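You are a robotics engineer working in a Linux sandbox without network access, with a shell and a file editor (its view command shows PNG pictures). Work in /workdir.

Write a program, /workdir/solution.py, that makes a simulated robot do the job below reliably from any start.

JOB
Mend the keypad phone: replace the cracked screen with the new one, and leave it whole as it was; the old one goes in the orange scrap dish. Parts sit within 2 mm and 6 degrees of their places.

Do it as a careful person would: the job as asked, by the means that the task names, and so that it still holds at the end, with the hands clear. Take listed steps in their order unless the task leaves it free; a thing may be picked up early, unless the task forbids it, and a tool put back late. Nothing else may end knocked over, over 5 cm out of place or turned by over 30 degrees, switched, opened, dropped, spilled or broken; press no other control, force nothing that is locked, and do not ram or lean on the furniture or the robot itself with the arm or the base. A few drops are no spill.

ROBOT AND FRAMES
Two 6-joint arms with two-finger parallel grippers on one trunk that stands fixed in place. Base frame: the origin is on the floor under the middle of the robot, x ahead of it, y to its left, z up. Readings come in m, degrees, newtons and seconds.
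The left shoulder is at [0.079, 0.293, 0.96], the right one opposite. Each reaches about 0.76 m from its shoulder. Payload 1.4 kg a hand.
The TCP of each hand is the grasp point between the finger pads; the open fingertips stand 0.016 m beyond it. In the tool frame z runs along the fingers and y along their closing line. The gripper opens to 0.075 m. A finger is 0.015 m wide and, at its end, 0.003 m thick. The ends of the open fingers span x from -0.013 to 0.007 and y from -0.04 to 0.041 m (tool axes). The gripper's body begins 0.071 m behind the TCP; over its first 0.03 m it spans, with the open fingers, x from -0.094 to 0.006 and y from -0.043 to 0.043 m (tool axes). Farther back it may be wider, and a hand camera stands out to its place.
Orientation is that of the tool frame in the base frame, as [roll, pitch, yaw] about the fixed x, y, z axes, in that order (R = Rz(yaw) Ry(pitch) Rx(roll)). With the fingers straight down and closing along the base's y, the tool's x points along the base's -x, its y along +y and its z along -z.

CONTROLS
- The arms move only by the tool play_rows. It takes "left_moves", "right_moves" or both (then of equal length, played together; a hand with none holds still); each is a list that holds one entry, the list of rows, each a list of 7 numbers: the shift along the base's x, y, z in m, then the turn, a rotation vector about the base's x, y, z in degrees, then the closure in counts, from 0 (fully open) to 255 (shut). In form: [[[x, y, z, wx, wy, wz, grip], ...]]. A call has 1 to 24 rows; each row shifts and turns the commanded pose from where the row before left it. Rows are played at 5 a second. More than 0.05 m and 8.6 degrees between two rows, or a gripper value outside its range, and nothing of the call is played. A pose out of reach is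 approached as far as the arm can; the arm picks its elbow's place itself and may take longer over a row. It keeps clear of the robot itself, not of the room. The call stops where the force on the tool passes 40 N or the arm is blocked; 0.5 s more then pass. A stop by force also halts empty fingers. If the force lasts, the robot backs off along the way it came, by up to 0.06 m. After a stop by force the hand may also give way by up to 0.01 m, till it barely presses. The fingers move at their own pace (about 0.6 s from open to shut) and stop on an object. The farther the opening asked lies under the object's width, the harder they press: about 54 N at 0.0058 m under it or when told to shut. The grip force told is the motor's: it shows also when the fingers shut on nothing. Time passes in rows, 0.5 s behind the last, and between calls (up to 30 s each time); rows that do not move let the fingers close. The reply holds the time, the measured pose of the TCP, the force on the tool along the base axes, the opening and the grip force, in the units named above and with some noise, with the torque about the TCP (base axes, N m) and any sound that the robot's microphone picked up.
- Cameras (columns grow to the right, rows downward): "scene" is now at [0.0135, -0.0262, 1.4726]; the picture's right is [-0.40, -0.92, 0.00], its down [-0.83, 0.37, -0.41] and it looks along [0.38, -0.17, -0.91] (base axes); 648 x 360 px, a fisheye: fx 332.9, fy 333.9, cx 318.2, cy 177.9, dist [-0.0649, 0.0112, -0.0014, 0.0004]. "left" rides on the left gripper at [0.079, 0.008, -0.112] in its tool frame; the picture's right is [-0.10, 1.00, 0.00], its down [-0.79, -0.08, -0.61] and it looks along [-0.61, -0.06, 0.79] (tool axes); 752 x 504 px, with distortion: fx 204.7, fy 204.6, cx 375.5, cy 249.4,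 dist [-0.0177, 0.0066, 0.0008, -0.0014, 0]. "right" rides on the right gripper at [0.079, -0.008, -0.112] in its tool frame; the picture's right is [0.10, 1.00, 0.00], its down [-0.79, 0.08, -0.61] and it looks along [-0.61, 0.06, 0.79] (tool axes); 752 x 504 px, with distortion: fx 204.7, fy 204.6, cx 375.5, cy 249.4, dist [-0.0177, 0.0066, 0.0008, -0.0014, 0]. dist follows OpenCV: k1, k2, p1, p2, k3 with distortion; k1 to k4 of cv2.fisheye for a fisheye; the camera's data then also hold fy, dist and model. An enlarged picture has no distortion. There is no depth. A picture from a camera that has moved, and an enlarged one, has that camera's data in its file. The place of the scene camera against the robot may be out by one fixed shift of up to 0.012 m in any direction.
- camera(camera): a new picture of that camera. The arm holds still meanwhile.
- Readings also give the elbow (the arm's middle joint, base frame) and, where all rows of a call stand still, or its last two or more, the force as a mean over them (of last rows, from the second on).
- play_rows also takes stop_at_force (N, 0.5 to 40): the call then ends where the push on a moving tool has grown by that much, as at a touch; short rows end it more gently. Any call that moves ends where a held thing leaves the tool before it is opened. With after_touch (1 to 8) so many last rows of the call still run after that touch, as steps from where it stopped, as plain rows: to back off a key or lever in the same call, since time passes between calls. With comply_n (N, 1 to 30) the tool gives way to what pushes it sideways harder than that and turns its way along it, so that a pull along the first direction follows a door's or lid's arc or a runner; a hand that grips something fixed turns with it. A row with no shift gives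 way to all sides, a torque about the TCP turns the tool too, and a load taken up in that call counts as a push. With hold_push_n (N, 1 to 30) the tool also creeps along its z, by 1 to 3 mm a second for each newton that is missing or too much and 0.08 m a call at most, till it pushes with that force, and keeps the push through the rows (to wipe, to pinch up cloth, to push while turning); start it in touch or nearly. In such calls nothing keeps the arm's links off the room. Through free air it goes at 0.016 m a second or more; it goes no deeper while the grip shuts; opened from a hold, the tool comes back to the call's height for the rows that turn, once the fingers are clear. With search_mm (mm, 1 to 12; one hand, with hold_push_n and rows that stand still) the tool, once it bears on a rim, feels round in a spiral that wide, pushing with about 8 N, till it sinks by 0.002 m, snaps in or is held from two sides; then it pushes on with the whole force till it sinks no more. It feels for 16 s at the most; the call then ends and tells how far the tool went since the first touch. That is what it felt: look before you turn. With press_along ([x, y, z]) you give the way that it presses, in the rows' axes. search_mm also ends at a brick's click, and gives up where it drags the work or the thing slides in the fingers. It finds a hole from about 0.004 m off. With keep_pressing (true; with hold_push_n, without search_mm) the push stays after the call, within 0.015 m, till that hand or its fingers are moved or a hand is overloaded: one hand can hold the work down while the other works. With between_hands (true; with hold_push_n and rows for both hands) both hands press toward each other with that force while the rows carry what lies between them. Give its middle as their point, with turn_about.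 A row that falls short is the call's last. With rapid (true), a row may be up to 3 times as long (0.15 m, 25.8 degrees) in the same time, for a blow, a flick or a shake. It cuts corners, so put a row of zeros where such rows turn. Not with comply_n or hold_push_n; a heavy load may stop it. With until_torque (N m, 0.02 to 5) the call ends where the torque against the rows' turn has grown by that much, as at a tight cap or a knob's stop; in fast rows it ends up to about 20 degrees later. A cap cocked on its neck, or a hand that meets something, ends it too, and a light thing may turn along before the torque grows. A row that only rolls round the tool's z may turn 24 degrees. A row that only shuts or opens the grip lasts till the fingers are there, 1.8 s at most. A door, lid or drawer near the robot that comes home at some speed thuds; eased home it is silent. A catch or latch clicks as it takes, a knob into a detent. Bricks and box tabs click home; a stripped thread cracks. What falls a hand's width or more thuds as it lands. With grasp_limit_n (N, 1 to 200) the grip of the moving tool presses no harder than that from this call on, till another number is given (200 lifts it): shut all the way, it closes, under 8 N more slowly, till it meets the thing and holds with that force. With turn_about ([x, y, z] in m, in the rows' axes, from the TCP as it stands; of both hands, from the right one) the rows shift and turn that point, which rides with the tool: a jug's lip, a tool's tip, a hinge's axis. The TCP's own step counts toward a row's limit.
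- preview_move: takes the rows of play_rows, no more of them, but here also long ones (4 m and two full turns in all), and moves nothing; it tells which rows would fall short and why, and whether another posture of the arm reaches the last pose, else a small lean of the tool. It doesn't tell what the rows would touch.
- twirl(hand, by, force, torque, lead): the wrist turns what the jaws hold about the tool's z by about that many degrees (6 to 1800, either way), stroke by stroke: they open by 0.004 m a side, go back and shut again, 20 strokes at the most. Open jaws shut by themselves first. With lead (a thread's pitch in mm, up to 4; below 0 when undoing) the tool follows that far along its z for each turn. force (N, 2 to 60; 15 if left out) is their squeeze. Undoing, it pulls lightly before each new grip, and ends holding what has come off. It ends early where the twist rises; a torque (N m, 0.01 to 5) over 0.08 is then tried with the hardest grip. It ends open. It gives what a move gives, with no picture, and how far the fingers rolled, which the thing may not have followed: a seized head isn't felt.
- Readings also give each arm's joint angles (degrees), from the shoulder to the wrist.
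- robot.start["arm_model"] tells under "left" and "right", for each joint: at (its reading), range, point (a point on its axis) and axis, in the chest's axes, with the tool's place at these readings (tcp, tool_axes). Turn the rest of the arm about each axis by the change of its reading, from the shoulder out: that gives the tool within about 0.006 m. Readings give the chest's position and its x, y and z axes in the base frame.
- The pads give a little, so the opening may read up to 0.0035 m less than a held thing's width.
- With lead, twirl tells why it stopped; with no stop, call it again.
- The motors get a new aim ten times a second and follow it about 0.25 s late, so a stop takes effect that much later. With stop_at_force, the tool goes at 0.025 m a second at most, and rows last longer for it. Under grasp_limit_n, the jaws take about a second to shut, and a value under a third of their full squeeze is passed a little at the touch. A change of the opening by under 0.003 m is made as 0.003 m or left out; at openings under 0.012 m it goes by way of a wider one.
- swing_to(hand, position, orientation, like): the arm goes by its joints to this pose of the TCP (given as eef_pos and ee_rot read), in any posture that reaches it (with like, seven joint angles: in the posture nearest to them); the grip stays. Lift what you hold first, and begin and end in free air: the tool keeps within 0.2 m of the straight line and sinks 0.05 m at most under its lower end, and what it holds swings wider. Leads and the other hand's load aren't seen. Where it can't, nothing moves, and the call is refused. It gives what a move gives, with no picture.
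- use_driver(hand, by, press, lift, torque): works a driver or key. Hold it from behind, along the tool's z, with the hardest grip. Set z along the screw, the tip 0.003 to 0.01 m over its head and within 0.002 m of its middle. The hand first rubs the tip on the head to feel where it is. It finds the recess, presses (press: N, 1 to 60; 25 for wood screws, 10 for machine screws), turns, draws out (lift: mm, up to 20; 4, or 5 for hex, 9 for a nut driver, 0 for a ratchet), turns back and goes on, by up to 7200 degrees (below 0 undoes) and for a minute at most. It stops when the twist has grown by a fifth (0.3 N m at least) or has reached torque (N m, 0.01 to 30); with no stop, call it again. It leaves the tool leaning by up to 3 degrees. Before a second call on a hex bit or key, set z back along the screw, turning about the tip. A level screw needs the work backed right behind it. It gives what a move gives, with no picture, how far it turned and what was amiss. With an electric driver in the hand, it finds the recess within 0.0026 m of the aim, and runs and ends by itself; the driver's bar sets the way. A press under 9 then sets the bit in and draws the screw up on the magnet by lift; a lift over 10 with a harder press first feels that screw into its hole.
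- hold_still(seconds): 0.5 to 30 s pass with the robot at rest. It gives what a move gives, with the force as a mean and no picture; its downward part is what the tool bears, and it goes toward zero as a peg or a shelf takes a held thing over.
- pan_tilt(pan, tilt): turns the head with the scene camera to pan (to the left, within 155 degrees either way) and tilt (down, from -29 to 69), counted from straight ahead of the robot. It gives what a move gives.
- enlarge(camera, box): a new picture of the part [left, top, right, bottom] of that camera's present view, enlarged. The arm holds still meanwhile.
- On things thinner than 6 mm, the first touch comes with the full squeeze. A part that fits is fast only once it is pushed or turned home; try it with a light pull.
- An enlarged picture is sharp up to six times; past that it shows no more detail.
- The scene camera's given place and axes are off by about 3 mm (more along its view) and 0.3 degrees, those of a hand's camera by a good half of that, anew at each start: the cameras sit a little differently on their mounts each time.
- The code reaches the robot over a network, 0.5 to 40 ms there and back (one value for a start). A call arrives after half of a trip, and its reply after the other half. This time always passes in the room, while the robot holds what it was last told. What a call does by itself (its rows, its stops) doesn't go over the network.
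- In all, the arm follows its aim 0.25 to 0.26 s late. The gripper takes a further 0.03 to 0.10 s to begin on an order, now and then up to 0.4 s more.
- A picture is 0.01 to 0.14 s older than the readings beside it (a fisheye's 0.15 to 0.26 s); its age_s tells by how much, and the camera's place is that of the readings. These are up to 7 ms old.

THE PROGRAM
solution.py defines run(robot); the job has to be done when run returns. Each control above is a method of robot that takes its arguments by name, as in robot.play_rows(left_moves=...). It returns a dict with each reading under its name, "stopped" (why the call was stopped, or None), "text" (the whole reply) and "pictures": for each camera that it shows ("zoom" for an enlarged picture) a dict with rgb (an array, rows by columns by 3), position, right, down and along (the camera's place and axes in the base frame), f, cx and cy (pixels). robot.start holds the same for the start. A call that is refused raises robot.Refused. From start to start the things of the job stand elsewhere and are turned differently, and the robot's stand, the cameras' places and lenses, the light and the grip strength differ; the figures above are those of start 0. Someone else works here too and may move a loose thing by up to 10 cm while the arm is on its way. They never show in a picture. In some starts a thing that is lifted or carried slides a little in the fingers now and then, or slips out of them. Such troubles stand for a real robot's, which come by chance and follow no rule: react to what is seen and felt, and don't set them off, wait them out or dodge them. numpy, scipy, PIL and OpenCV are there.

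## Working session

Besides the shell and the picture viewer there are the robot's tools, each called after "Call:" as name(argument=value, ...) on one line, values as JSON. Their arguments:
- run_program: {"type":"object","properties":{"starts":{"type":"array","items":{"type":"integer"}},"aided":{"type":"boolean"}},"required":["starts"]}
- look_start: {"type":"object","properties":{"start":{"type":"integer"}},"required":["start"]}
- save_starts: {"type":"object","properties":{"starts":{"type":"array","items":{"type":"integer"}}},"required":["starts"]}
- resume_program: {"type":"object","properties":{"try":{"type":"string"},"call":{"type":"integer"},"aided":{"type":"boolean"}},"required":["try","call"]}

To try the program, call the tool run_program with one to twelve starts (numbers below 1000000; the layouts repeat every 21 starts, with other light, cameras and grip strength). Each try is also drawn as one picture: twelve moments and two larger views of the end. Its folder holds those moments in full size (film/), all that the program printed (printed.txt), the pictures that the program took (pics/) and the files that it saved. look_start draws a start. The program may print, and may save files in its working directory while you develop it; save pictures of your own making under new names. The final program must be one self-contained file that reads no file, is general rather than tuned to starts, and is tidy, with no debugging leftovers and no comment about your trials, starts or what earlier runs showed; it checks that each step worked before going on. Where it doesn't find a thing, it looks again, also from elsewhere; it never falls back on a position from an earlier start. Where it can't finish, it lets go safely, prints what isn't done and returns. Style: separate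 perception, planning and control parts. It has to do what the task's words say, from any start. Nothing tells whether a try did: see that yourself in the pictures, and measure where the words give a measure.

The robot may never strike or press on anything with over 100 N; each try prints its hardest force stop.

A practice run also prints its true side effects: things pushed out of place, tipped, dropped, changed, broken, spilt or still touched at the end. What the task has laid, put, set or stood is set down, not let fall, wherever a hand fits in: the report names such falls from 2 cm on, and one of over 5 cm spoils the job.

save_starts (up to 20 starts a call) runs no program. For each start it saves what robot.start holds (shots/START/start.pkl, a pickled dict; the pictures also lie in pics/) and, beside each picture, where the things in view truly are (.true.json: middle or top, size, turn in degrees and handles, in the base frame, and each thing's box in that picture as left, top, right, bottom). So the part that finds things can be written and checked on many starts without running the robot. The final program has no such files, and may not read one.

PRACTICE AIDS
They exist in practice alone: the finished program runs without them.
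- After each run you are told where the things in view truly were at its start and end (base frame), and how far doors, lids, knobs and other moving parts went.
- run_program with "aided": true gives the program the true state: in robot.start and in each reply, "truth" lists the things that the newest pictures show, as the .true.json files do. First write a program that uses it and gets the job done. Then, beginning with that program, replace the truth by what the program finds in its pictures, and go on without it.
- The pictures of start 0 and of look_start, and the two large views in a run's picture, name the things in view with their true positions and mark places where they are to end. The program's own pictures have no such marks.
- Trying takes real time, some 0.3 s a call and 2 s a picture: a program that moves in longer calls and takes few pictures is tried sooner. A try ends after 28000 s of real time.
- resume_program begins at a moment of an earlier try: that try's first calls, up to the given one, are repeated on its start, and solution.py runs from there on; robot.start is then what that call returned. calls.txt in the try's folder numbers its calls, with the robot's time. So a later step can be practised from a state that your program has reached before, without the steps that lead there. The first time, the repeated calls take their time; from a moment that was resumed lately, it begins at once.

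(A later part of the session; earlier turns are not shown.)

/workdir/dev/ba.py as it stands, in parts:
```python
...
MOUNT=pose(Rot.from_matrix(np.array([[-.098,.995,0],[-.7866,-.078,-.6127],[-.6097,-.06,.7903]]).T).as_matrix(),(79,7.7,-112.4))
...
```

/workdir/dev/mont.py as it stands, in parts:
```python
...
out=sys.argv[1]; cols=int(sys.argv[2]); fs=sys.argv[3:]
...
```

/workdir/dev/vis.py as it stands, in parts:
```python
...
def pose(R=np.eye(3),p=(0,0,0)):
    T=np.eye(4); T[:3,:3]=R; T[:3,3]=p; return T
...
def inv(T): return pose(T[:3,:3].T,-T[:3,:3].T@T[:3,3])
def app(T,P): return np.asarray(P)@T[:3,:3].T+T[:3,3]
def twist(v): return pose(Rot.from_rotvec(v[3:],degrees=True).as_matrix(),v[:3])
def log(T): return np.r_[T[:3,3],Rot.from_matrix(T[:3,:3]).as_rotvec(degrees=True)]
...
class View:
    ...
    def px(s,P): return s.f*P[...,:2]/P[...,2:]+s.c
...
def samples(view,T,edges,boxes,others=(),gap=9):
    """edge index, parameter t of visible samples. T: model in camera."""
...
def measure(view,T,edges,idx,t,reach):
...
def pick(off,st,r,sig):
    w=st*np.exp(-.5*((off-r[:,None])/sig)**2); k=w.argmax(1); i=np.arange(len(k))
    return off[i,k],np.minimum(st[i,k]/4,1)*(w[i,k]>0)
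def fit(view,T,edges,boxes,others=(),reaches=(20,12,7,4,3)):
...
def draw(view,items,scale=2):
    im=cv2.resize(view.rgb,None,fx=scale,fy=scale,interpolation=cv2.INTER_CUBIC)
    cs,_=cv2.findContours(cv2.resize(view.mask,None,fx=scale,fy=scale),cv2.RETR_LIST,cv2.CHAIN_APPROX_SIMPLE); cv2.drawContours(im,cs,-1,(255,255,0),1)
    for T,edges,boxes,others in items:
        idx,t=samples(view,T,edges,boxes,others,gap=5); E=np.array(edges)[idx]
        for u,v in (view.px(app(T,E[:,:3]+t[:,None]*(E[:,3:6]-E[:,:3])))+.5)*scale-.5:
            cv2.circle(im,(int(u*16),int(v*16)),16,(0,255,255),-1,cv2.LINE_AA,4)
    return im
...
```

```bash
cd /workdir; cat dev/kin.py; cat dev/exp.py; cat dev/mk.sh
```

```text
import numpy as np, pickle, json
from scipy.spatial.transform import Rotation as Rot
from scipy.optimize import least_squares
class Kin:
    def __init__(s,start,h):
        m=start['arm_model'][h]; s.idx=[i for i in range(7) if np.linalg.norm(m['axis'][i])>0.5]
        C=np.array(start['chest axes']).T; c=np.array(start['chest position'])
        s.at=np.array(m['at'])[s.idx]; s.rng=np.array(m['range'])[s.idx]
        s.pt=np.array(m['point'])[s.idx]@C.T+c; ax=np.array(m['axis'])[s.idx]@C.T; s.ax=ax/np.linalg.norm(ax,axis=1)[:,None]
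        s.tcp=C@np.array(m['tcp'])+c; s.R=Rot.from_matrix(C@np.array(m['tool_axes']).T).as_matrix()
    def fk(s,q):
        R=np.eye(3); t=np.zeros(3); J=[]; 
        for a,p,d in zip(s.ax,s.pt,np.radians(np.array(q)-s.at)):
            J.append((R@a,R@p+t))
            Q=Rot.from_rotvec(a*d).as_matrix()
            t=t+R@(p-Q@p); R=R@Q
        p=R@s.tcp+t
        return p,R@s.R,np.array([np.r_[np.cross(a,p-o),a] for a,o in J]).T
    def ik(s,p,R,q0=None):
        q=np.array(s.at if q0 is None else q0,float)
        for i in range(60):
            pp,RR,J=s.fk(q)
            e=np.r_[p-pp,Rot.from_matrix(R@RR.T).as_rotvec()]
            W=np.array([1,1,1,.2,.2,.2])
            if np.linalg.norm(e*W)<1e-5: break
            Jw=J*W[:,None]
            dq=np.linalg.solve(Jw.T@Jw+1e-4*np.eye(6),Jw.T@(e*W))
            q=np.clip(q+np.clip(np.degrees(dq),-15,15),s.rng[:,0],s.rng[:,1])
        return q,np.linalg.norm(e*W)
MOUNT=pose(Rot.from_matrix(np.array([[-.098,.995,0],[-.7866,-.078,-.6127],[-.6097,-.06,.7903]]).T).as_matrix(),(79,7.7,-112.4))
class E:
    def __init__(s,robot,corner=(3.7,1.0,16.2)):
        s.r=robot; s.last=robot.start; s.grip=0; s.log=[]; s.corner=pose(p=corner)
        s.dR=np.eye(3); s.dp=np.zeros(3); s.k=0
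    def call(s,name,**k):
        r=getattr(s.r,name)(**k)
        if 'left_eef_pos' in r: s.last=r
        s.log.append((name,k,r)); return r
    def read(s): return pose(Rot.from_euler('xyz',s.last['left_ee_rot'],degrees=True).as_matrix(),np.array(s.last['left_eef_pos'])*1000)
    def hand(s):
        T=s.read()@s.corner; return pose(s.dR@T[:3,:3],T[:3,3]+s.dp)
    def rel(s,d,w=(0,0,0),step=25,hold=0,**k):
        d=np.array(d,float); w=np.array(w,float)
        n=max(1,int(np.ceil(max(np.linalg.norm(d)/step,np.linalg.norm(w)/7))))
        rows=[list(map(float,list(d/n/1000)+list(w/n)+[s.grip]))]*n+[[0]*6+[s.grip]]*hold
        while rows:
            r=s.call('play_rows',left_moves=[rows[:24]],**k); rows=rows[24:]
            for key in r:
                if 'reach' in key or 'sound' in key or 'heard' in key: print('   !!',key,r[key])
            if r['stopped']: print('STOP',r['stopped']); break
        return r
    def step_to(s,H,**k):
        Tt=pose(s.dR.T@H[:3,:3],H[:3,3]-s.dp)@inv(s.corner); T=s.read()
        return s.rel(Tt[:3,3]-T[:3,3],Rot.from_matrix(Tt[:3,:3]@T[:3,:3].T).as_rotvec(degrees=True),**k)
    def err(s,H):
        T=s.hand(); return np.r_[H[:3,3]-T[:3,3],Rot.from_matrix(H[:3,:3]@T[:3,:3].T).as_rotvec(degrees=True)]
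    def go(s,H,tol=0.7,n=5,**k):
        for i in range(n):
            e=s.err(H)
            if np.abs(e[:3]).max()<tol and np.abs(e[3:]).max()<1.0: break
            if i==0: s.step_to(H,**k)
            else: s.rel(e[:3]*.8,np.where(np.abs(e[3:])>.7,e[3:]*.6,0))
    def jaws(s,w,**k):
        s.grip=float(np.clip((75-w)/75*255,0,255)); return s.rel([0,0,0],**k)
    def zoom(s,Q,hw):
        cam=s.hand()@inv(s.corner)@MOUNT; c=app(inv(cam),Q); u,v=204.7*c[:2]/c[2]+[375.5,249.4]
        hh=hw*504/752
        u=np.clip(u,hw,751-hw); v=np.clip(v,hh,503-hh)
        r=s.call('enlarge',camera='left',box=[int(u-hw),int(v-hh),int(u+hw),int(v+hh)])
        V=View(r['pictures']['zoom']); V.hide_fingers(V.T@inv(MOUNT)@s.corner@pose(p=(-5.5,0,-15.5)),s.last['left_opening']*1000)
        V.cam=cam; return V
    def locate(s,W,model,Q,hw=100,span=0):
        V=s.zoom(app(W,Q),hw); e,b=model; T=inv(V.cam)@W
        if span: T=search(V,T,e,b,span=span)
        T,q,n=fit(V,T,e,b,reaches=(20,12,7,4,3) if span else (10,7,4,3))
        H=W@inv(T)@inv(MOUNT)@s.corner; Hr=s.read()@s.corner
        s.dR=H[:3,:3]@Hr[:3,:3].T; s.dp=H[:3,3]-Hr[:3,3]
        print('  locate q %.2f n %d'%(q,n),'hand',app(inv(W),H[:3,3]),'dp',s.dp,'dR',log(pose(s.dR))[3:])
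        s.k+=1; cv2.imwrite('fit%02d.png'%s.k,draw(V,[(T,e,b,())],1)[:,:,::-1]); s.log.append(('fit',dict(T=T,H=H),{}))
        return V
    def show(s,tag='',names=()):
        l=s.last
        print(tag,l['time_s'],'hand',s.hand()[:3,3],'F',l['left_force'],l.get('left_mean force'),'open',l['left_opening'],l['left_gripper_force'],l['stopped'])
        for t in l.get('truth') or []:
            if t['name'] in names: print('     ',t['name'],t['centre'],t['yaw'],t['tilt'],t['foot_top_z'])
    def dump(s): pickle.dump(s.log,open('log.pkl','wb'))
def hpose(W,x,y,z,tilt=0,yaw=0):
    return W@pose((Rot.from_euler('z',yaw,degrees=True)*Rot.from_euler('y',-tilt,degrees=True)).as_matrix()@np.diag([-1.,1,-1]),(x,y,z))
def m_whole():
    e=rect(-56,56,-24,24,38.5,ANY,4)+rect(-55.5,55.5,-23.3,23.3,22.4,RED,4)+rect(6.5,47.5,-15.5,15.5,38.5,neg(RED))+rect(-48.5,-4.7,-16.9,16.9,38.5,neg(RED))+rect(-75,75.5,-39.8,39.8,7.9,ANY,2)
    return e,[(-56,56,-24,24,30.3,38.5),(-55.5,55.5,-23.3,23.3,22.4,30.3),(-75,75,-40,40,0,8),(-68,68,-14,14,22,28),(-71,71,-16,16,0,22)]
PARTS=('front cover','keypad','screen frame','cracked screen','new screen')
def orbit(x,Q,views):
    for yaw,tilt,dist,hw in views:
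        H=hpose(flat(*Q),0,0,0,tilt,yaw); cam=H@inv(x.corner)@MOUNT
        H[:3,3]+=Q-(cam[:3,3]+dist*cam[:3,2])
        H[2,3]=max(H[2,3],Q[2]+25)
        x.step_to(H,hold=1); V=x.zoom(Q,hw); x.log.append(('view',dict(cam=V.cam,opening=x.last['left_opening']),{}))
def scene_zoom(x,Q,hw=35):
    r=x.call('camera',camera='scene')
    p=r['pictures']['scene']; c=app(inv(View(p).T),Q); th=np.arctan(np.hypot(*c[:2])/c[2]); u,v=c[:2]/np.hypot(*c[:2])*th*(1-.065*th*th)*333+[318,178]
    return x.call('enlarge',camera='scene',box=[int(u-hw),int(v-hw),int(u+hw),int(v+hw)])
def brief(x,names=PARTS):
    r=x.call('camera',camera='scene'); x.show('truth',names)
def m_framed():
    e=rect(-54,54,-21.8,21.8,36.7,ANY,1)+rect(7,47,-15,15,36.7,neg(LIGHT))+rect(-55.5,55.5,-23.8,23.8,23,RED,4)+rect(-75.7,75.7,-39.4,39.4,8,ANY,2)
    e+=rect(-54,54,-21.8,21.8,30.5,neg(RED),1)+rect(56,69,-14,14,27.3,YELLOW,1,'flr')+rect(-69,-56,-14,14,27.3,YELLOW,1,'nlr')
    return e,[(-54,54,-22,22,30,36.7),(-55.5,55.5,-23.3,23.3,22.4,30.3),(-75,75,-40,40,0,8),(-68,68,-14,14,22,27),(-71,71,-16,16,0,22),(-48,-6,-16,16,30,40)]
def truth(x,name):
    r=x.call('camera',camera='left')
    for t in r['truth']:
        if t['name']==name: return t
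def disc(x,y,z,r,hint,n=8):
    a=np.arange(n)*2*np.pi/n; out=[]
    for c,s in zip(np.cos(a),np.sin(a)):
        m=np.array([x+r*c,y+r*s,z]); t=np.array([-s,c,0])*.3
        out.append(np.r_[m-t,m+t,-c,-s,0,hint])
    return out
def m_board(screen=True):
    e=rect(-55.5,55.5,-23.8,23.8,23,RED,4)+rect(-75.7,75.7,-39.4,39.4,8,ANY,2)
    e+=rect(56,69,-14,14,27.3,YELLOW,1,'flr')+rect(-69,-56,-14,14,27.3,YELLOW,1,'nlr')
    e+=rect(-51.8,2.6,-19.2,19.2,31.0,neg(RED),1,"nlr")+rect(-51.7,2.6,-19.3,19.3,31.2,(1,-1,.5),1,"f")
    if screen: e+=rect(6.45,47.55,-15.42,15.42,35.4,neg(LIGHT),1)
    for i in range(5):
        for j in (-1,0,1): e+=disc(-44.2+i*9,j*11,31.1,2.57,(.5,.7,.7))
    return e,[(5,49,-17,17,30,35)]*screen+[(-55.5,55.5,-23.3,23.3,22.4,30.3),(-75,75,-40,40,0,8),(-68,68,-14,14,22,27),(-71,71,-16,16,0,22)]
mk(){ (cat dev/vis.py; echo "import pickle"; cat dev/kin.py; cat dev/exp.py; cat) > solution.py; }
```

```bash
cd /workdir; cat dev/ba.py; cat dev/t11.py; cat dev/mont.py; ls runs; ls runs/016 | head; ls shots/0 shots/0/pics
```

```text
import sys; sys.path.insert(0,'/workdir/dev')
from vis import *
def ba(data,model,p,free,reaches=(14,10,7,5,4,3,3),prior=0.3,verbose=True):
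    """data: list of [view,T,key]; model(p,key)->edges,boxes"""
    p=dict(p); m=len(free); N=len(data)
    for reach in reaches:
        M=[]
        for v,T,key in data:
            e,b=model(p,key); idx,t=samples(v,T,e,b); M.append((idx,t)+measure(v,T,e,idx,t,reach)[1:])
        for it in range(5):
            H=np.zeros((m+6*N,)*2); g=np.zeros(m+6*N); qs=[]
            cache={}
            for i,((v,T,key),(idx,t,uv,n,off,st)) in enumerate(zip(data,M)):
                if key not in cache: cache[key]=[np.array(model(p,key)[0])]+[np.array(model({**p,k:p[k]+.01},key)[0]) for k in free]
                Es=cache[key]
                def res(E,T):
                    E=E[idx]; return ((v.px(app(T,E[:,:3]+t[:,None]*(E[:,3:6]-E[:,:3])))-uv)*n).sum(1)
                r=res(Es[0],T); o,w=pick(off,st,r,reach/1.5); e=o-r; w=w/(1+(e/(reach/4))**2)
                J=np.stack([res(E,T)-r for E in Es[1:]]+[res(Es[0],T@twist(np.eye(6)[k]*.01))-r for k in range(6)],1)/.01
                ii=np.r_[np.arange(m),m+6*i+np.arange(6)]
                H[np.ix_(ii,ii)]+=J.T@(J*w[:,None]); g[ii]+=J.T@(w*e); qs.append(np.mean((np.abs(e)<1.2)&(w>0)))
            d=np.linalg.solve(H+np.eye(len(g))*prior,g)
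            for k,x in zip(free,d): p[k]+=x
            for i in range(N): data[i][1]=data[i][1]@twist(d[m+6*i:m+6*i+6])
    sd=np.sqrt(np.diag(np.linalg.inv(H+np.eye(len(g))*1e-3)))*.6
    if verbose: print(np.array(qs)); print(', '.join(f'{k}={p[k]:.2f}({s:.2f})' for k,s in zip(free,sd)))
    return p
import pickle
from PIL import Image
MOUNT=pose(Rot.from_matrix(np.array([[-.098,.995,0],[-.7866,-.078,-.6127],[-.6097,-.06,.7903]]).T).as_matrix(),(79,7.7,-112.4))
def views_of(run,W,sel=slice(None)):
    L=pickle.load(open(f'/workdir/runs/{run}/log.pkl','rb')); data=[]
    for i,(n,k,r) in enumerate(L):
        if n=='view':
            V=View(L[i-1][2]['pictures']['zoom']); V.hide_fingers(V.T@inv(MOUNT)@pose(p=(3.7-5.5,1,.7)),k['opening']*1000)
            data.append([V,inv(k['cam'])@W,0])
    return data[sel]
def disc(x,y,z,r,hint,n=8):
    a=np.arange(n)*2*np.pi/n; out=[]
    for c,s in zip(np.cos(a),np.sin(a)):
        m=np.array([x+r*c,y+r*s,z]); t=np.array([-s,c,0])*.3
        out.append(np.r_[m-t,m+t,-c,-s,0,hint])
    return out
def show(data,model,p,scale=1):
    for i,(v,T,k) in enumerate(data):
        e,b=model(p,k); Image.fromarray(draw(v,[(T,e,b,())],scale)).save(f'/tmp/f{i}.png')
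def start_fit(data,model,p,span=90):
    for d in data:
        e,b=model(p,d[2]); d[1]=search(d[0],d[1],e,b,span=span); d[1],q,n=fit(d[0],d[1],e,b); print(round(q,2),n,end='; ')
    print()
from ba import *
L=pickle.load(open('/workdir/runs/005_start2/log.pkl','rb'))
V=[];w=None
for it in L:
    r=it[-1]
    if 'left_opening' in r: w=r['left_opening']*1000
    if it[0]=='enlarge' and len(V)<5: V.append((View(r['pictures']['zoom']),w))
print([w for v,w in V])
G=pose(np.diag([-1.,1,-1]),(3.7,1.0,16.6)); T0=inv(MOUNT)@G
def fingers(p,w):
    E=[]
    for s in (1,-1):
        def e(a,b,inn):
            f=lambda q:(q[0],s*(w/2+q[1]),q[2]); E.append(np.r_[f(a),f(b),inn[0],s*inn[1],inn[2],-1,-.3,0])
        e((1,p['i'],p['z']),(9.5,p['i'],p['z2']),(0,0,1))
        e((p['a']+1,p['i'],1),(p['b'],p['i'],25),(-1,0,0))
        e((p['o0'],p['t0'],3),(p['o1'],p['t1'],20),(0,-1,0))
        e((p['o2'],p['t2'],28),(p['o3'],p['t3'],45),(0,-1,0))
        e((p['c'],.3,0.4),(p['c'],2,0.4),(1,0,1))
    return E
p=dict(i=0,z=0.4,z2=0.4,a=11,b=36,o0=-.5,t0=3.2,o1=-.5,t1=4.5,o2=-.5,t2=7,o3=-.5,t3=15,c=0)
free=[k for k in p if k!='i']
for reach in (30,20,12,8,5,3,3):
    M=[]
    for v,w in V:
        e=fingers(p,w); idx,t=samples(v,T0,e,[],gap=4); P,uv,n,off,st=measure(v,T0,e,idx,t,reach); o,wt=pick(off,st,np.zeros(len(t)),reach); M.append((idx,t,uv,n,o,wt))
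    def res(x):
        q={**p,**dict(zip(free,x))}; out=[]
        for (v,w),(idx,t,uv,n,o,wt) in zip(V,M):
            E=np.array(fingers(q,w))[idx]; out.append(wt*(((v.px(app(T0,E[:,:3]+t[:,None]*(E[:,3:6]-E[:,:3])))-uv)*n).sum(1)-o))
        return np.r_[np.concatenate(out),.05*(x-[p[k] for k in free])]
    r=least_squares(res,[p[k] for k in free],loss='cauchy',f_scale=reach/5); p.update(zip(free,r.x)); print(reach,np.median(np.abs(r.fun)),np.mean(np.abs(r.fun)<1))
print({k:round(float(v),2) for k,v in p.items()})
for i,(v,w) in enumerate(V):
    e=fingers(p,w); T,q,n=fit(v,T0,e,[],reaches=(8,4,3)); print(q,n,log(inv(T0)@T))
    Image.fromarray(draw(v,[(T0,e,[],())],2)[300:900]).save(f'/tmp/f{i}.png')
import sys
from PIL import Image, ImageDraw
out=sys.argv[1]; cols=int(sys.argv[2]); fs=sys.argv[3:]
ims=[Image.open(f).convert('RGB') for f in fs]
w=max(i.width for i in ims); h=max(i.height for i in ims)
rows=(len(ims)+cols-1)//cols
W=Image.new('RGB',(w*cols,h*rows))
for i,im in enumerate(ims):
    W.paste(im,((i%cols)*w,(i//cols)*h)); ImageDraw.Draw(W).text(((i%cols)*w+4,(i//cols)*h+4),'/'.join(fs[i].split('/')[-3:]),fill=(0,255,0))
if W.width>2000: W=W.resize((2000,int(W.height*2000/W.width)),Image.LANCZOS)
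W.save(out)
002_start1
003_start0
004_start2
005_start2
006_start2
007_start2
008_start2
009_start2
010_start2
011_start2
012_start2
013_start2
014_start2
015_start2
016_start2
017_start2
shots/0:
pics
start.pkl

shots/0/pics:
000_left.json
000_left.png
000_left.true.json
000_right.json
000_right.png
000_right.true.json
000_scene.json
000_scene.png
000_scene.true.jsonls: cannot access 'runs/016': No such file or directory
```

```bash
cd /workdir; ls runs/012_start2 runs/012_start2/pics runs/016_start2 runs/016_start2/pics runs/005_start2/pics; cat shots/0/pics/000_scene.true.json | head -c 5000
```

```text
runs/005_start2/pics:
000_left.json
000_left.png
000_right.json
000_right.png
000_scene.json
000_scene.png
005_zoom.json
005_zoom.png
007_zoom.json
007_zoom.png
009_zoom.json
009_zoom.png
011_zoom.json
011_zoom.png
014_zoom.json
014_zoom.png
016_zoom.json
016_zoom.png
017_left.json
017_left.png
021_zoom.json
021_zoom.png
022_right.json
022_right.png
024_zoom.json
024_zoom.png
028_zoom.json
028_zoom.png

runs/012_start2:
calls.txt
film
film.png
log.pkl
pics
printed.txt
solution.py

runs/012_start2/pics:
126_zoom.json
126_zoom.png
129_left.json
129_left.png
131_left.json
131_left.png
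134_zoom.json
134_zoom.png
135_left.json
135_left.png
137_left.json
137_left.png
139_left.json
139_left.png
141_left.json
141_left.png
143_left.json
143_left.png
145_left.json
145_left.png
151_zoom.json
151_zoom.png
153_zoom.json
153_zoom.png
156_zoom.json
156_zoom.png
158_zoom.json
158_zoom.png
160_zoom.json
160_zoom.png
163_zoom.json
163_zoom.png
165_zoom.json
165_zoom.png
167_zoom.json
167_zoom.png
170_zoom.json
170_zoom.png
172_zoom.json
172_zoom.png
175_zoom.json
175_zoom.png
176_scene.json
176_scene.png

runs/016_start2:
calls.txt
film
film.png
fit01.png
fit02.png
fit03.png
fit04.png
fit05.png
fit06.png
log.pkl
pics
printed.txt
solution.py

runs/016_start2/pics:
211_zoom.json
211_zoom.png
213_zoom.json
213_zoom.png
216_zoom.json
216_zoom.png
218_zoom.json
218_zoom.png
220_zoom.json
220_zoom.png
222_zoom.json
222_zoom.png
232_zoom.json
232_zoom.png
234_zoom.json
234_zoom.png
236_zoom.json
236_zoom.png
238_zoom.json
238_zoom.png
240_zoom.json
240_zoom.png
243_zoom.json
243_zoom.png
245_zoom.json
245_zoom.png
{"time_s": 0.0, "things": [{"name": "new screen", "centre": [0.539, 0.177, 0.766], "size": [0.034, 0.044, 0.004], "yaw": -92.0, "tilt": 0, "foot_top_z": [0.764, 0.768], "box": [161, 142, 176, 160]}, {"name": "keypad", "centre": [0.488, 0.1, 0.786], "size": [0.039, 0.049, 0.007], "yaw": -90.0, "tilt": 0, "foot_top_z": [0.783, 0.79], "box": [189, 143, 204, 161]}, {"name": "front cover", "centre": [0.515, 0.1, 0.784], "size": [0.048, 0.112, 0.008], "yaw": -90.0, "tilt": 0, "foot_top_z": [0.78, 0.789], "box": [180, 123, 209, 165]}, {"name": "cracked screen", "centre": [0.542, 0.1, 0.783], "size": [0.034, 0.044, 0.004], "yaw": -90.0, "tilt": 0, "foot_top_z": [0.781, 0.785], "box": [185, 128, 198, 143]}, {"name": "orange scrap dish", "top": [0.515, -0.026, 0.754], "size":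 [0.066, 0.08], "yaw": -92.0}, {"name": "scrap dish", "centre": [0.515, -0.026, 0.76], "size": [0.075, 0.09, 0.02], "yaw": -92.0, "tilt": 0, "foot_top_z": [0.75, 0.77]}, {"name": "screen rest", "centre": [0.483, 0.213, 0.757], "size": [0.13, 0.19, 0.014], "yaw": -92.0, "tilt": 0, "foot_top_z": [0.75, 0.764], "box": [139, 137, 192, 218]}]}
```

View /workdir/start0/pics/000_scene.png

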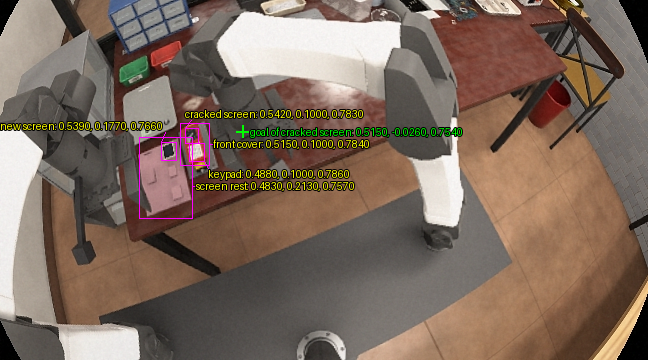

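```bash
cd /workdir; P=runs/012_start2/pics; python dev/mont.py /tmp/m.png 3 $P/153_zoom.png $P/156_zoom.png $P/158_zoom.png $P/160_zoom.png $P/163_zoom.png $P/165_zoom.png; P=runs/016_start2/pics; python dev/mont.py /tmp/m2.png 3 $P/222_zoom.png $P/232_zoom.png $P/234_zoom.png $P/236_zoom.png $P/238_zoom.png $P/243_zoom.png
```

```text
(no output)
```

View /tmp/m.png

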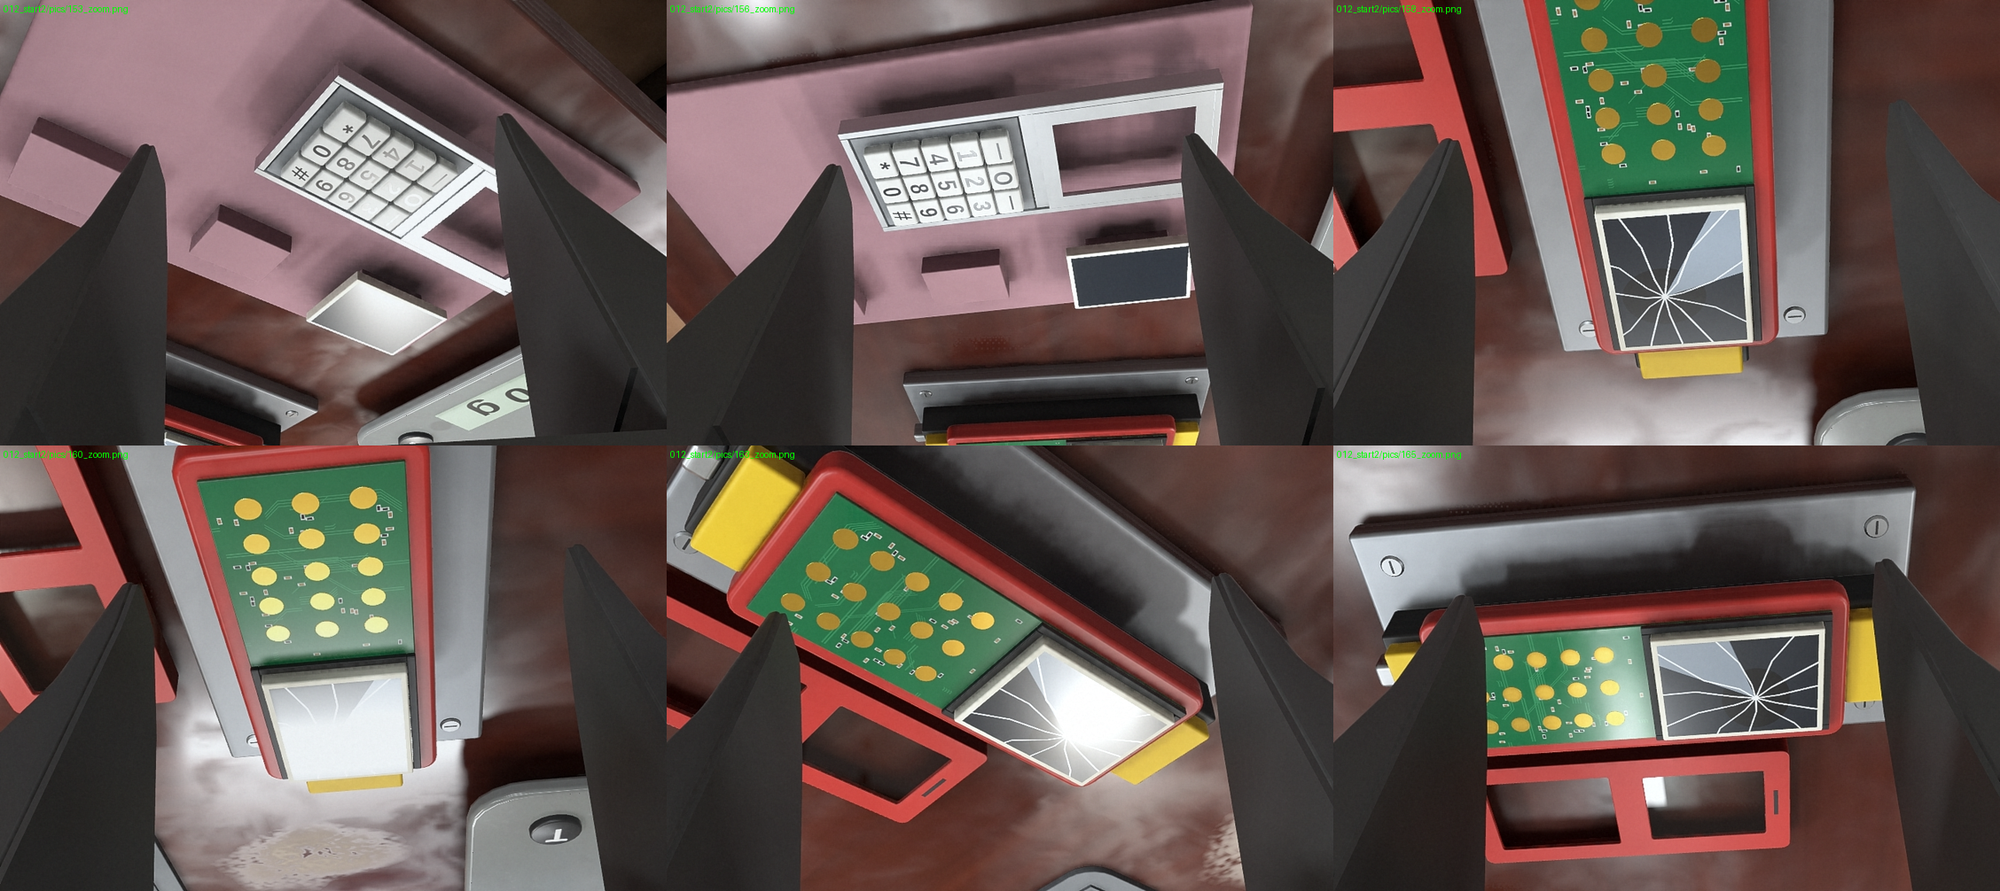

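View /tmp/m2.png

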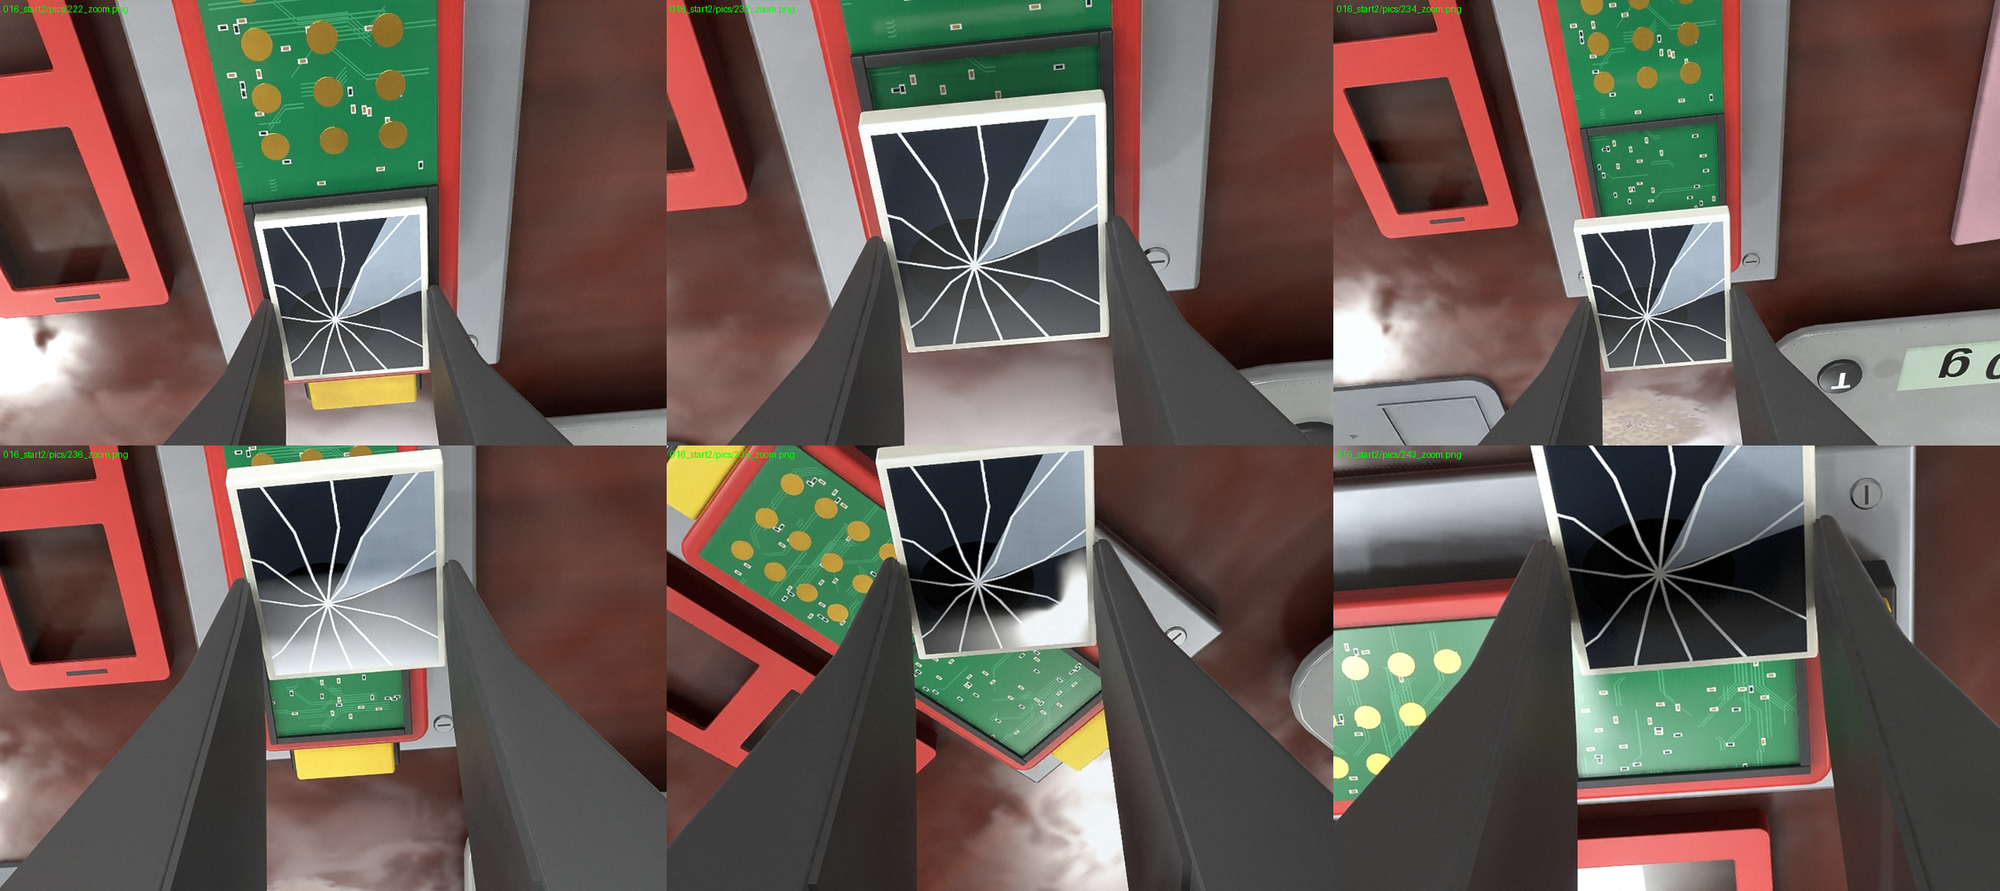

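```bash
cd /workdir/dev; cat > t11.py <<'EOF'
from ba import *
L=pickle.load(open('/workdir/runs/005_start2/log.pkl','rb'))
V=[];w=None
for it in L:
    r=it[-1]
    if 'left_opening' in r: w=r['left_opening']*1000
    if it[0]=='enlarge' and len(V)<5: V.append((View(r['pictures']['zoom']),w))
print([w for v,w in V])
G=pose(np.diag([-1.,1,-1]),(3.7,1.0,16.6)); T00=inv(MOUNT)@G
def cam(p): return T00@twist([0,p['ty'],0,p['rx'],0,p['rz']])
def fingers(p,w):
    E=[]
    for s in (1,-1):
        def e(a,b,inn):
            f=lambda q:(q[0],s*(w/2+q[1]),q[2]); E.append(np.r_[f(a),f(b),inn[0],s*inn[1],inn[2],-1,-.3,0])
        e((1,p['i'],p['z']),(7,p['i'],p['z2']),(0,0,1))
        e((p['a']+1,p['i'],3),(p['b'],p['i'],25),(-1,0,0))
        e((p['o0'],p['t0'],4),(p['o1'],p['t1'],20),(0,-1,0))
        e((p['o2'],p['t2'],28),(p['o3'],p['t3'],45),(0,-1,0))
        e((p['c'],.3,p['zc']),(p['c'],1.5,p['zc']),(1,0,1))
    return E
p=dict(i=0,z=1.4,z2=1.4,a=10,b=29,o0=-2,t0=2.6,o1=-2,t1=5.6,o2=-2,t2=6.5,o3=-2,t3=13.5,c=0,zc=1,ty=0,rx=0,rz=0)
free=[k for k in p if k not in('zc',)]
for reach in (12,8,5,3,3,3):
    M=[]
    for v,w in V:
        e=fingers(p,w); idx,t=samples(v,cam(p),e,[],gap=4); P,uv,n,off,st=measure(v,cam(p),e,idx,t,reach); o,wt=pick(off,st,np.zeros(len(t)),reach); M.append((idx,t,uv,n,o,wt))
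    def res(x):
        q={**p,**dict(zip(free,x))}; out=[]
        for (v,w),(idx,t,uv,n,o,wt) in zip(V,M):
            E=np.array(fingers(q,w))[idx]; out.append(wt*(((v.px(app(cam(q),E[:,:3]+t[:,None]*(E[:,3:6]-E[:,:3])))-uv)*n).sum(1)-o))
        return np.r_[np.concatenate(out),.05*(x-[p[k] for k in free])]
    r=least_squares(res,[p[k] for k in free],loss='cauchy',f_scale=reach/5); p.update(zip(free,r.x)); print(reach,np.median(np.abs(r.fun)),np.mean(np.abs(r.fun)<1))
print({k:round(float(v),2) for k,v in p.items()})
for i,(v,w) in enumerate(V):
    e=fingers(p,w); T,q,n=fit(v,cam(p),e,[],reaches=(8,4,3)); print(q,n,log(inv(cam(p))@T))
    Image.fromarray(draw(v,[(cam(p),e,[],())],2)).save(f'/tmp/f{i}.png')
EOF
python t11.py; python mont.py /tmp/m.png 2 /tmp/f0.png /tmp/f2.png /tmp/f3.png /tmp/f4.png
```

```text
[75.0, 57.0, 48.099999999999994, 34.0, 16.0]
12 0.23219208119300905 0.9338747099767981
8 0.19330047168145337 0.9523809523809523
5 0.16595192239956533 0.9532934131736527
3 0.14816905662379104 0.9461722488038278
3 0.1440927453048686 0.9452380952380952
3 0.14697972619865635 0.9439809296781884
{'i': 0.08, 'z': 0.33, 'z2': 0.22, 'a': 12.82, 'b': 30.32, 'o0': -0.59, 't0': 3.47, 'o1': -0.59, 't1': 6.29, 'o2': -0.94, 't2': 7.46, 'o3': -0.94, 't3': 14.51, 'c': -0.51, 'zc': 1.0, 'ty': -0.3, 'rx': -0.09, 'rz': -0.11}
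0.7733333333333333 75 [ 0.07 -0.18 -0.32  0.02  0.02  0.18]
0.9054054054054054 74 [-0.08 -0.01  0.18  0.04  0.01  0.07]
0.9178082191780822 73 [ 0.1  -0.02 -0.19  0.08  0.05  0.11]
0.918918918918919 74 [-0.05 -0.    0.1   0.04  0.01  0.06]
0.9027777777777778 72 [ 0.05 -0.   -0.1  -0.01 -0.03 -0.  ]
```

View /tmp/m.png

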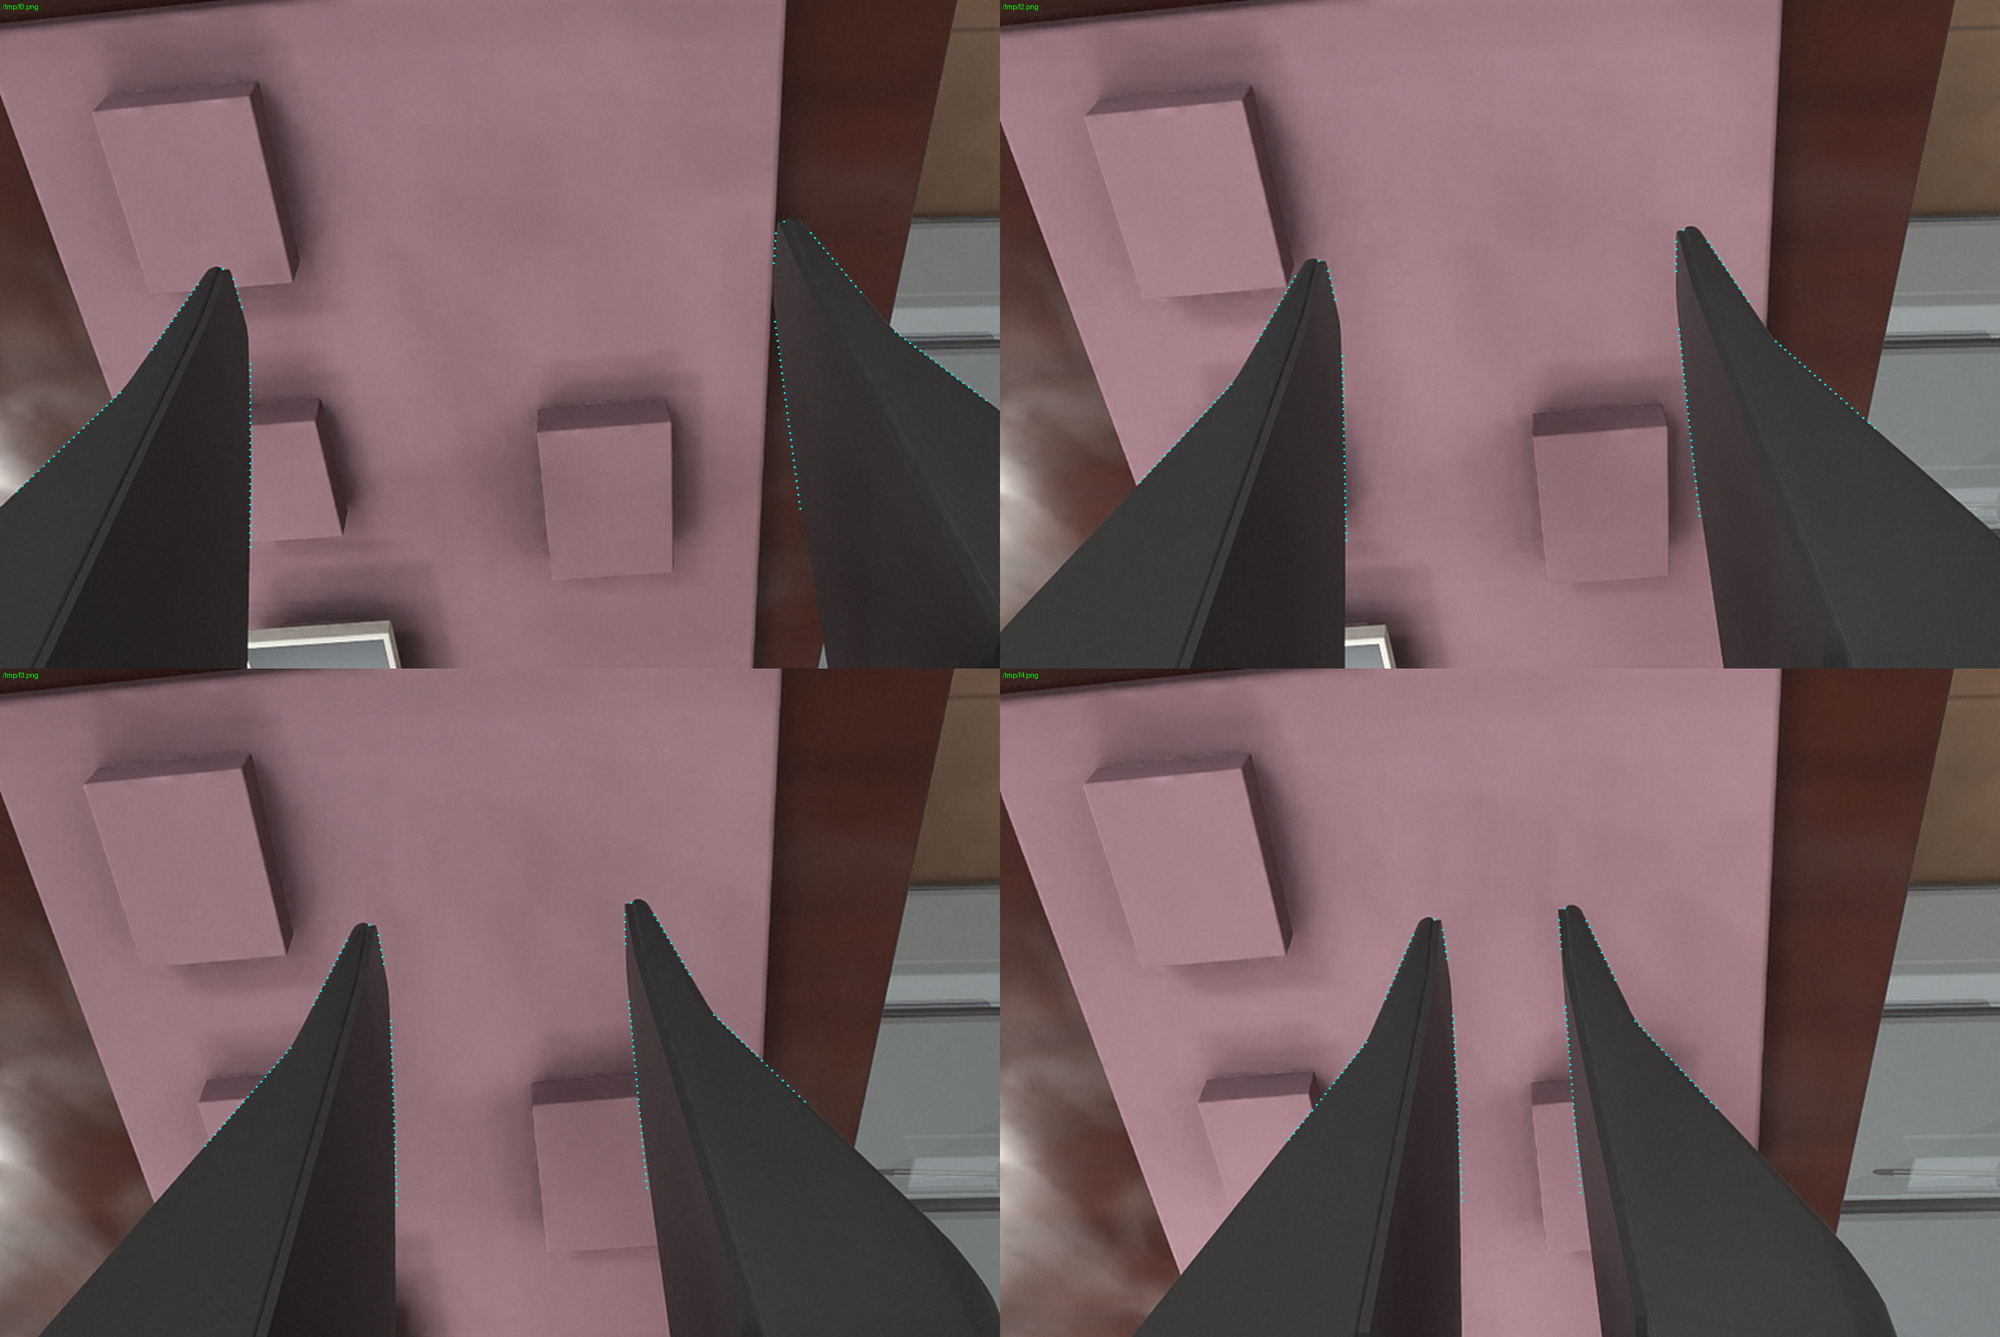

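```bash
cd /workdir; python - <<'EOF'
from PIL import Image
def c(f,box,s,o): Image.open(f).crop(box).resize(((box[2]-box[0])*s,(box[3]-box[1])*s),Image.LANCZOS).save(o)
c('runs/012_start2/pics/156_zoom.png',(160,70,660,370),2,'/tmp/f0.png')
c('runs/012_start2/pics/153_zoom.png',(250,60,750,420),2,'/tmp/f1.png')
c('runs/016_start2/pics/232_zoom.png',(150,0,650,300),2,'/tmp/f2.png')
c('runs/016_start2/pics/243_zoom.png',(250,150,750,500),2,'/tmp/f3.png')
EOF
python dev/mont.py /tmp/m.png 2 /tmp/f0.png /tmp/f1.png /tmp/f2.png /tmp/f3.png; ls runs/007_start2/pics runs/004_start2/pics; cat runs/016_start2/solution.py | tail -40; cat dev/t9.py
```

```text
runs/004_start2/pics:
000_left.json
000_left.png
000_right.json
000_right.png
000_scene.json
000_scene.png
005_scene.json
005_scene.png
006_zoom.json
006_zoom.png
007_zoom.json
007_zoom.png
009_zoom.json
009_zoom.png
011_zoom.json
011_zoom.png
014_zoom.json
014_zoom.png
016_zoom.json
016_zoom.png
019_zoom.json
019_zoom.png
021_zoom.json
021_zoom.png
023_zoom.json
023_zoom.png
026_zoom.json
026_zoom.png
028_zoom.json
028_zoom.png
030_zoom.json
030_zoom.png
033_zoom.json
033_zoom.png
083_zoom.json
083_zoom.png
085_zoom.json
085_zoom.png
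087_zoom.json
087_zoom.png

runs/007_start2/pics:
051_zoom.json
051_zoom.png
057_scene.json
057_scene.png
062_zoom.json
062_zoom.png
065_zoom.json
065_zoom.png
067_zoom.json
067_zoom.png
069_zoom.json
069_zoom.png
072_zoom.json
072_zoom.png
074_zoom.json
074_zoom.png
077_zoom.json
077_zoom.png
079_zoom.json
079_zoom.png
080_scene.json
080_scene.png
    p=r['pictures']['scene']; c=app(inv(View(p).T),Q); th=np.arctan(np.hypot(*c[:2])/c[2]); u,v=c[:2]/np.hypot(*c[:2])*th*(1-.065*th*th)*333+[318,178]
    return x.call('enlarge',camera='scene',box=[int(u-hw),int(v-hw),int(u+hw),int(v+hw)])
def brief(x,names=PARTS):
    r=x.call('camera',camera='scene'); x.show('truth',names)
def m_framed():
    e=rect(-54,54,-21.8,21.8,36.7,ANY,1)+rect(7,47,-15,15,36.7,neg(LIGHT))+rect(-55.5,55.5,-23.8,23.8,23,RED,4)+rect(-75.7,75.7,-39.4,39.4,8,ANY,2)
    e+=rect(-54,54,-21.8,21.8,30.5,neg(RED),1)+rect(56,69,-14,14,27.3,YELLOW,1,'flr')+rect(-69,-56,-14,14,27.3,YELLOW,1,'nlr')
    return e,[(-54,54,-22,22,30,36.7),(-55.5,55.5,-23.3,23.3,22.4,30.3),(-75,75,-40,40,0,8),(-68,68,-14,14,22,27),(-71,71,-16,16,0,22),(-48,-6,-16,16,30,40)]
def truth(x,name):
    r=x.call('camera',camera='left')
    for t in r['truth']:
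        if t['name']==name: return t
def disc(x,y,z,r,hint,n=8):
    a=np.arange(n)*2*np.pi/n; out=[]
    for c,s in zip(np.cos(a),np.sin(a)):
        m=np.array([x+r*c,y+r*s,z]); t=np.array([-s,c,0])*.3
        out.append(np.r_[m-t,m+t,-c,-s,0,hint])
    return out
def m_board(screen=True):
    e=rect(-55.5,55.5,-23.8,23.8,23,RED,4)+rect(-75.7,75.7,-39.4,39.4,8,ANY,2)
    e+=rect(56,69,-14,14,27.3,YELLOW,1,'flr')+rect(-69,-56,-14,14,27.3,YELLOW,1,'nlr')
    e+=rect(-51.8,2.6,-19.2,19.2,31.0,neg(RED),1,"nlr")+rect(-51.7,2.6,-19.3,19.3,31.2,(1,-1,.5),1,"f")
    if screen: e+=rect(6.45,47.55,-15.42,15.42,35.4,neg(LIGHT),1)
    for i in range(5):
        for j in (-1,0,1): e+=disc(-44.2+i*9,j*11,31.1,2.57,(.5,.7,.7))
    return e,[(5,49,-17,17,30,35)]*screen+[(-55.5,55.5,-23.3,23.3,22.4,30.3),(-75,75,-40,40,0,8),(-68,68,-14,14,22,27),(-71,71,-16,16,0,22)]
def run(robot):
    x=E(robot); W=flat(415,0,750); x.grip=(75-37)/75*255
    x.dp=np.array([-.7,12.6,-4.1]); x.dR=twist([0,0,0,.7,2.9,3.9])[:3,:3]
    m=m_board(); Q=(10,0,33)
    x.locate(W,m,Q,100)
    for i in range(4):
        x.rel([0,0,-2]); x.locate(W,m,Q,100); x.show()
    r=x.jaws(0,grasp_limit_n=20); x.show('grip',PARTS); x.locate(W,m,Q,100)
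    for i in range(8):
        r=x.rel([0,0,3]); x.show('up')
    x.zoom(app(W,(27,0,45)),70)
    x.rel([0,0,30]); x.zoom(app(W,(27,0,45)),110); x.show('up',PARTS)
    orbit(x,np.array([440,0,783.]),[(0,-5,215,80),(-45,0,215,80),(-90,0,215,85),(-90,-10,215,60),(-130,0,215,80)])
    x.dump()
from ba import *
data=views_of('012_start2',flat(415,0,750),slice(3,None))
p=dict(sb=23,sw=23.8,sl=55.5,pz=8,px=75.7,pw=39.4,j0=56,j1=69,jw=14,jt=27.3,b0=-51,bw=19.5,bz=31,r0=2.7,rz=31,sc=27,st=35,gl=20.5,gw=15.5,gx=-44,gd=8.6,gy=11,gr=2.7)
def model(p,k,pads=True):
    e=rect(-p['sl'],p['sl'],-p['sw'],p['sw'],p['sb'],RED,4)+rect(-p['px'],p['px'],-p['pw'],p['pw'],p['pz'],ANY,2)
    e+=rect(p['j0'],p['j1'],-p['jw'],p['jw'],p['jt'],YELLOW,1,'flr')+rect(-p['j1'],-p['j0'],-p['jw'],p['jw'],p['jt'],YELLOW,1,'nlr')
    e+=rect(p['b0'],p['r0'],-p['bw'],p['bw'],p['bz'],neg(RED),1,'nlr')+rect(p['b0'],p['r0'],-p['bw'],p['bw'],p['rz'],(1,-1,.5),1,'f')
    e+=rect(p['sc']-p['gl'],p['sc']+p['gl'],-p['gw'],p['gw'],p['st'],neg(LIGHT),1)
    if pads:
      for i in range(5):
        for j in (-1,0,1): e+=disc(p['gx']+i*p['gd'],j*p['gy'],p['bz'],p['gr'],(.5,.7,.7))
    return e,[(5,49,-17,17,30,35),(-55.5,55.5,-23.3,23.3,22.4,30.3),(-75,75,-40,40,0,8),(-68,68,-14,14,22,27),(-71,71,-16,16,0,22)]
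start_fit(data,lambda p,k:model(p,k,False),p)
p=ba(data,lambda p,k:model(p,k,False),p,['b0','bw','bz','r0','rz','gl','gw','st'])
show(data,model,p)
pickle.dump((data,p),open('/tmp/board_ba.pkl','wb'))
p['gd']=9.0
p=ba(data,model,p,['b0','bw','bz','r0','rz','gl','gw','st','gx','gd','gy','gr'])
pickle.dump((data,p),open('/tmp/board_ba.pkl','wb'))
```

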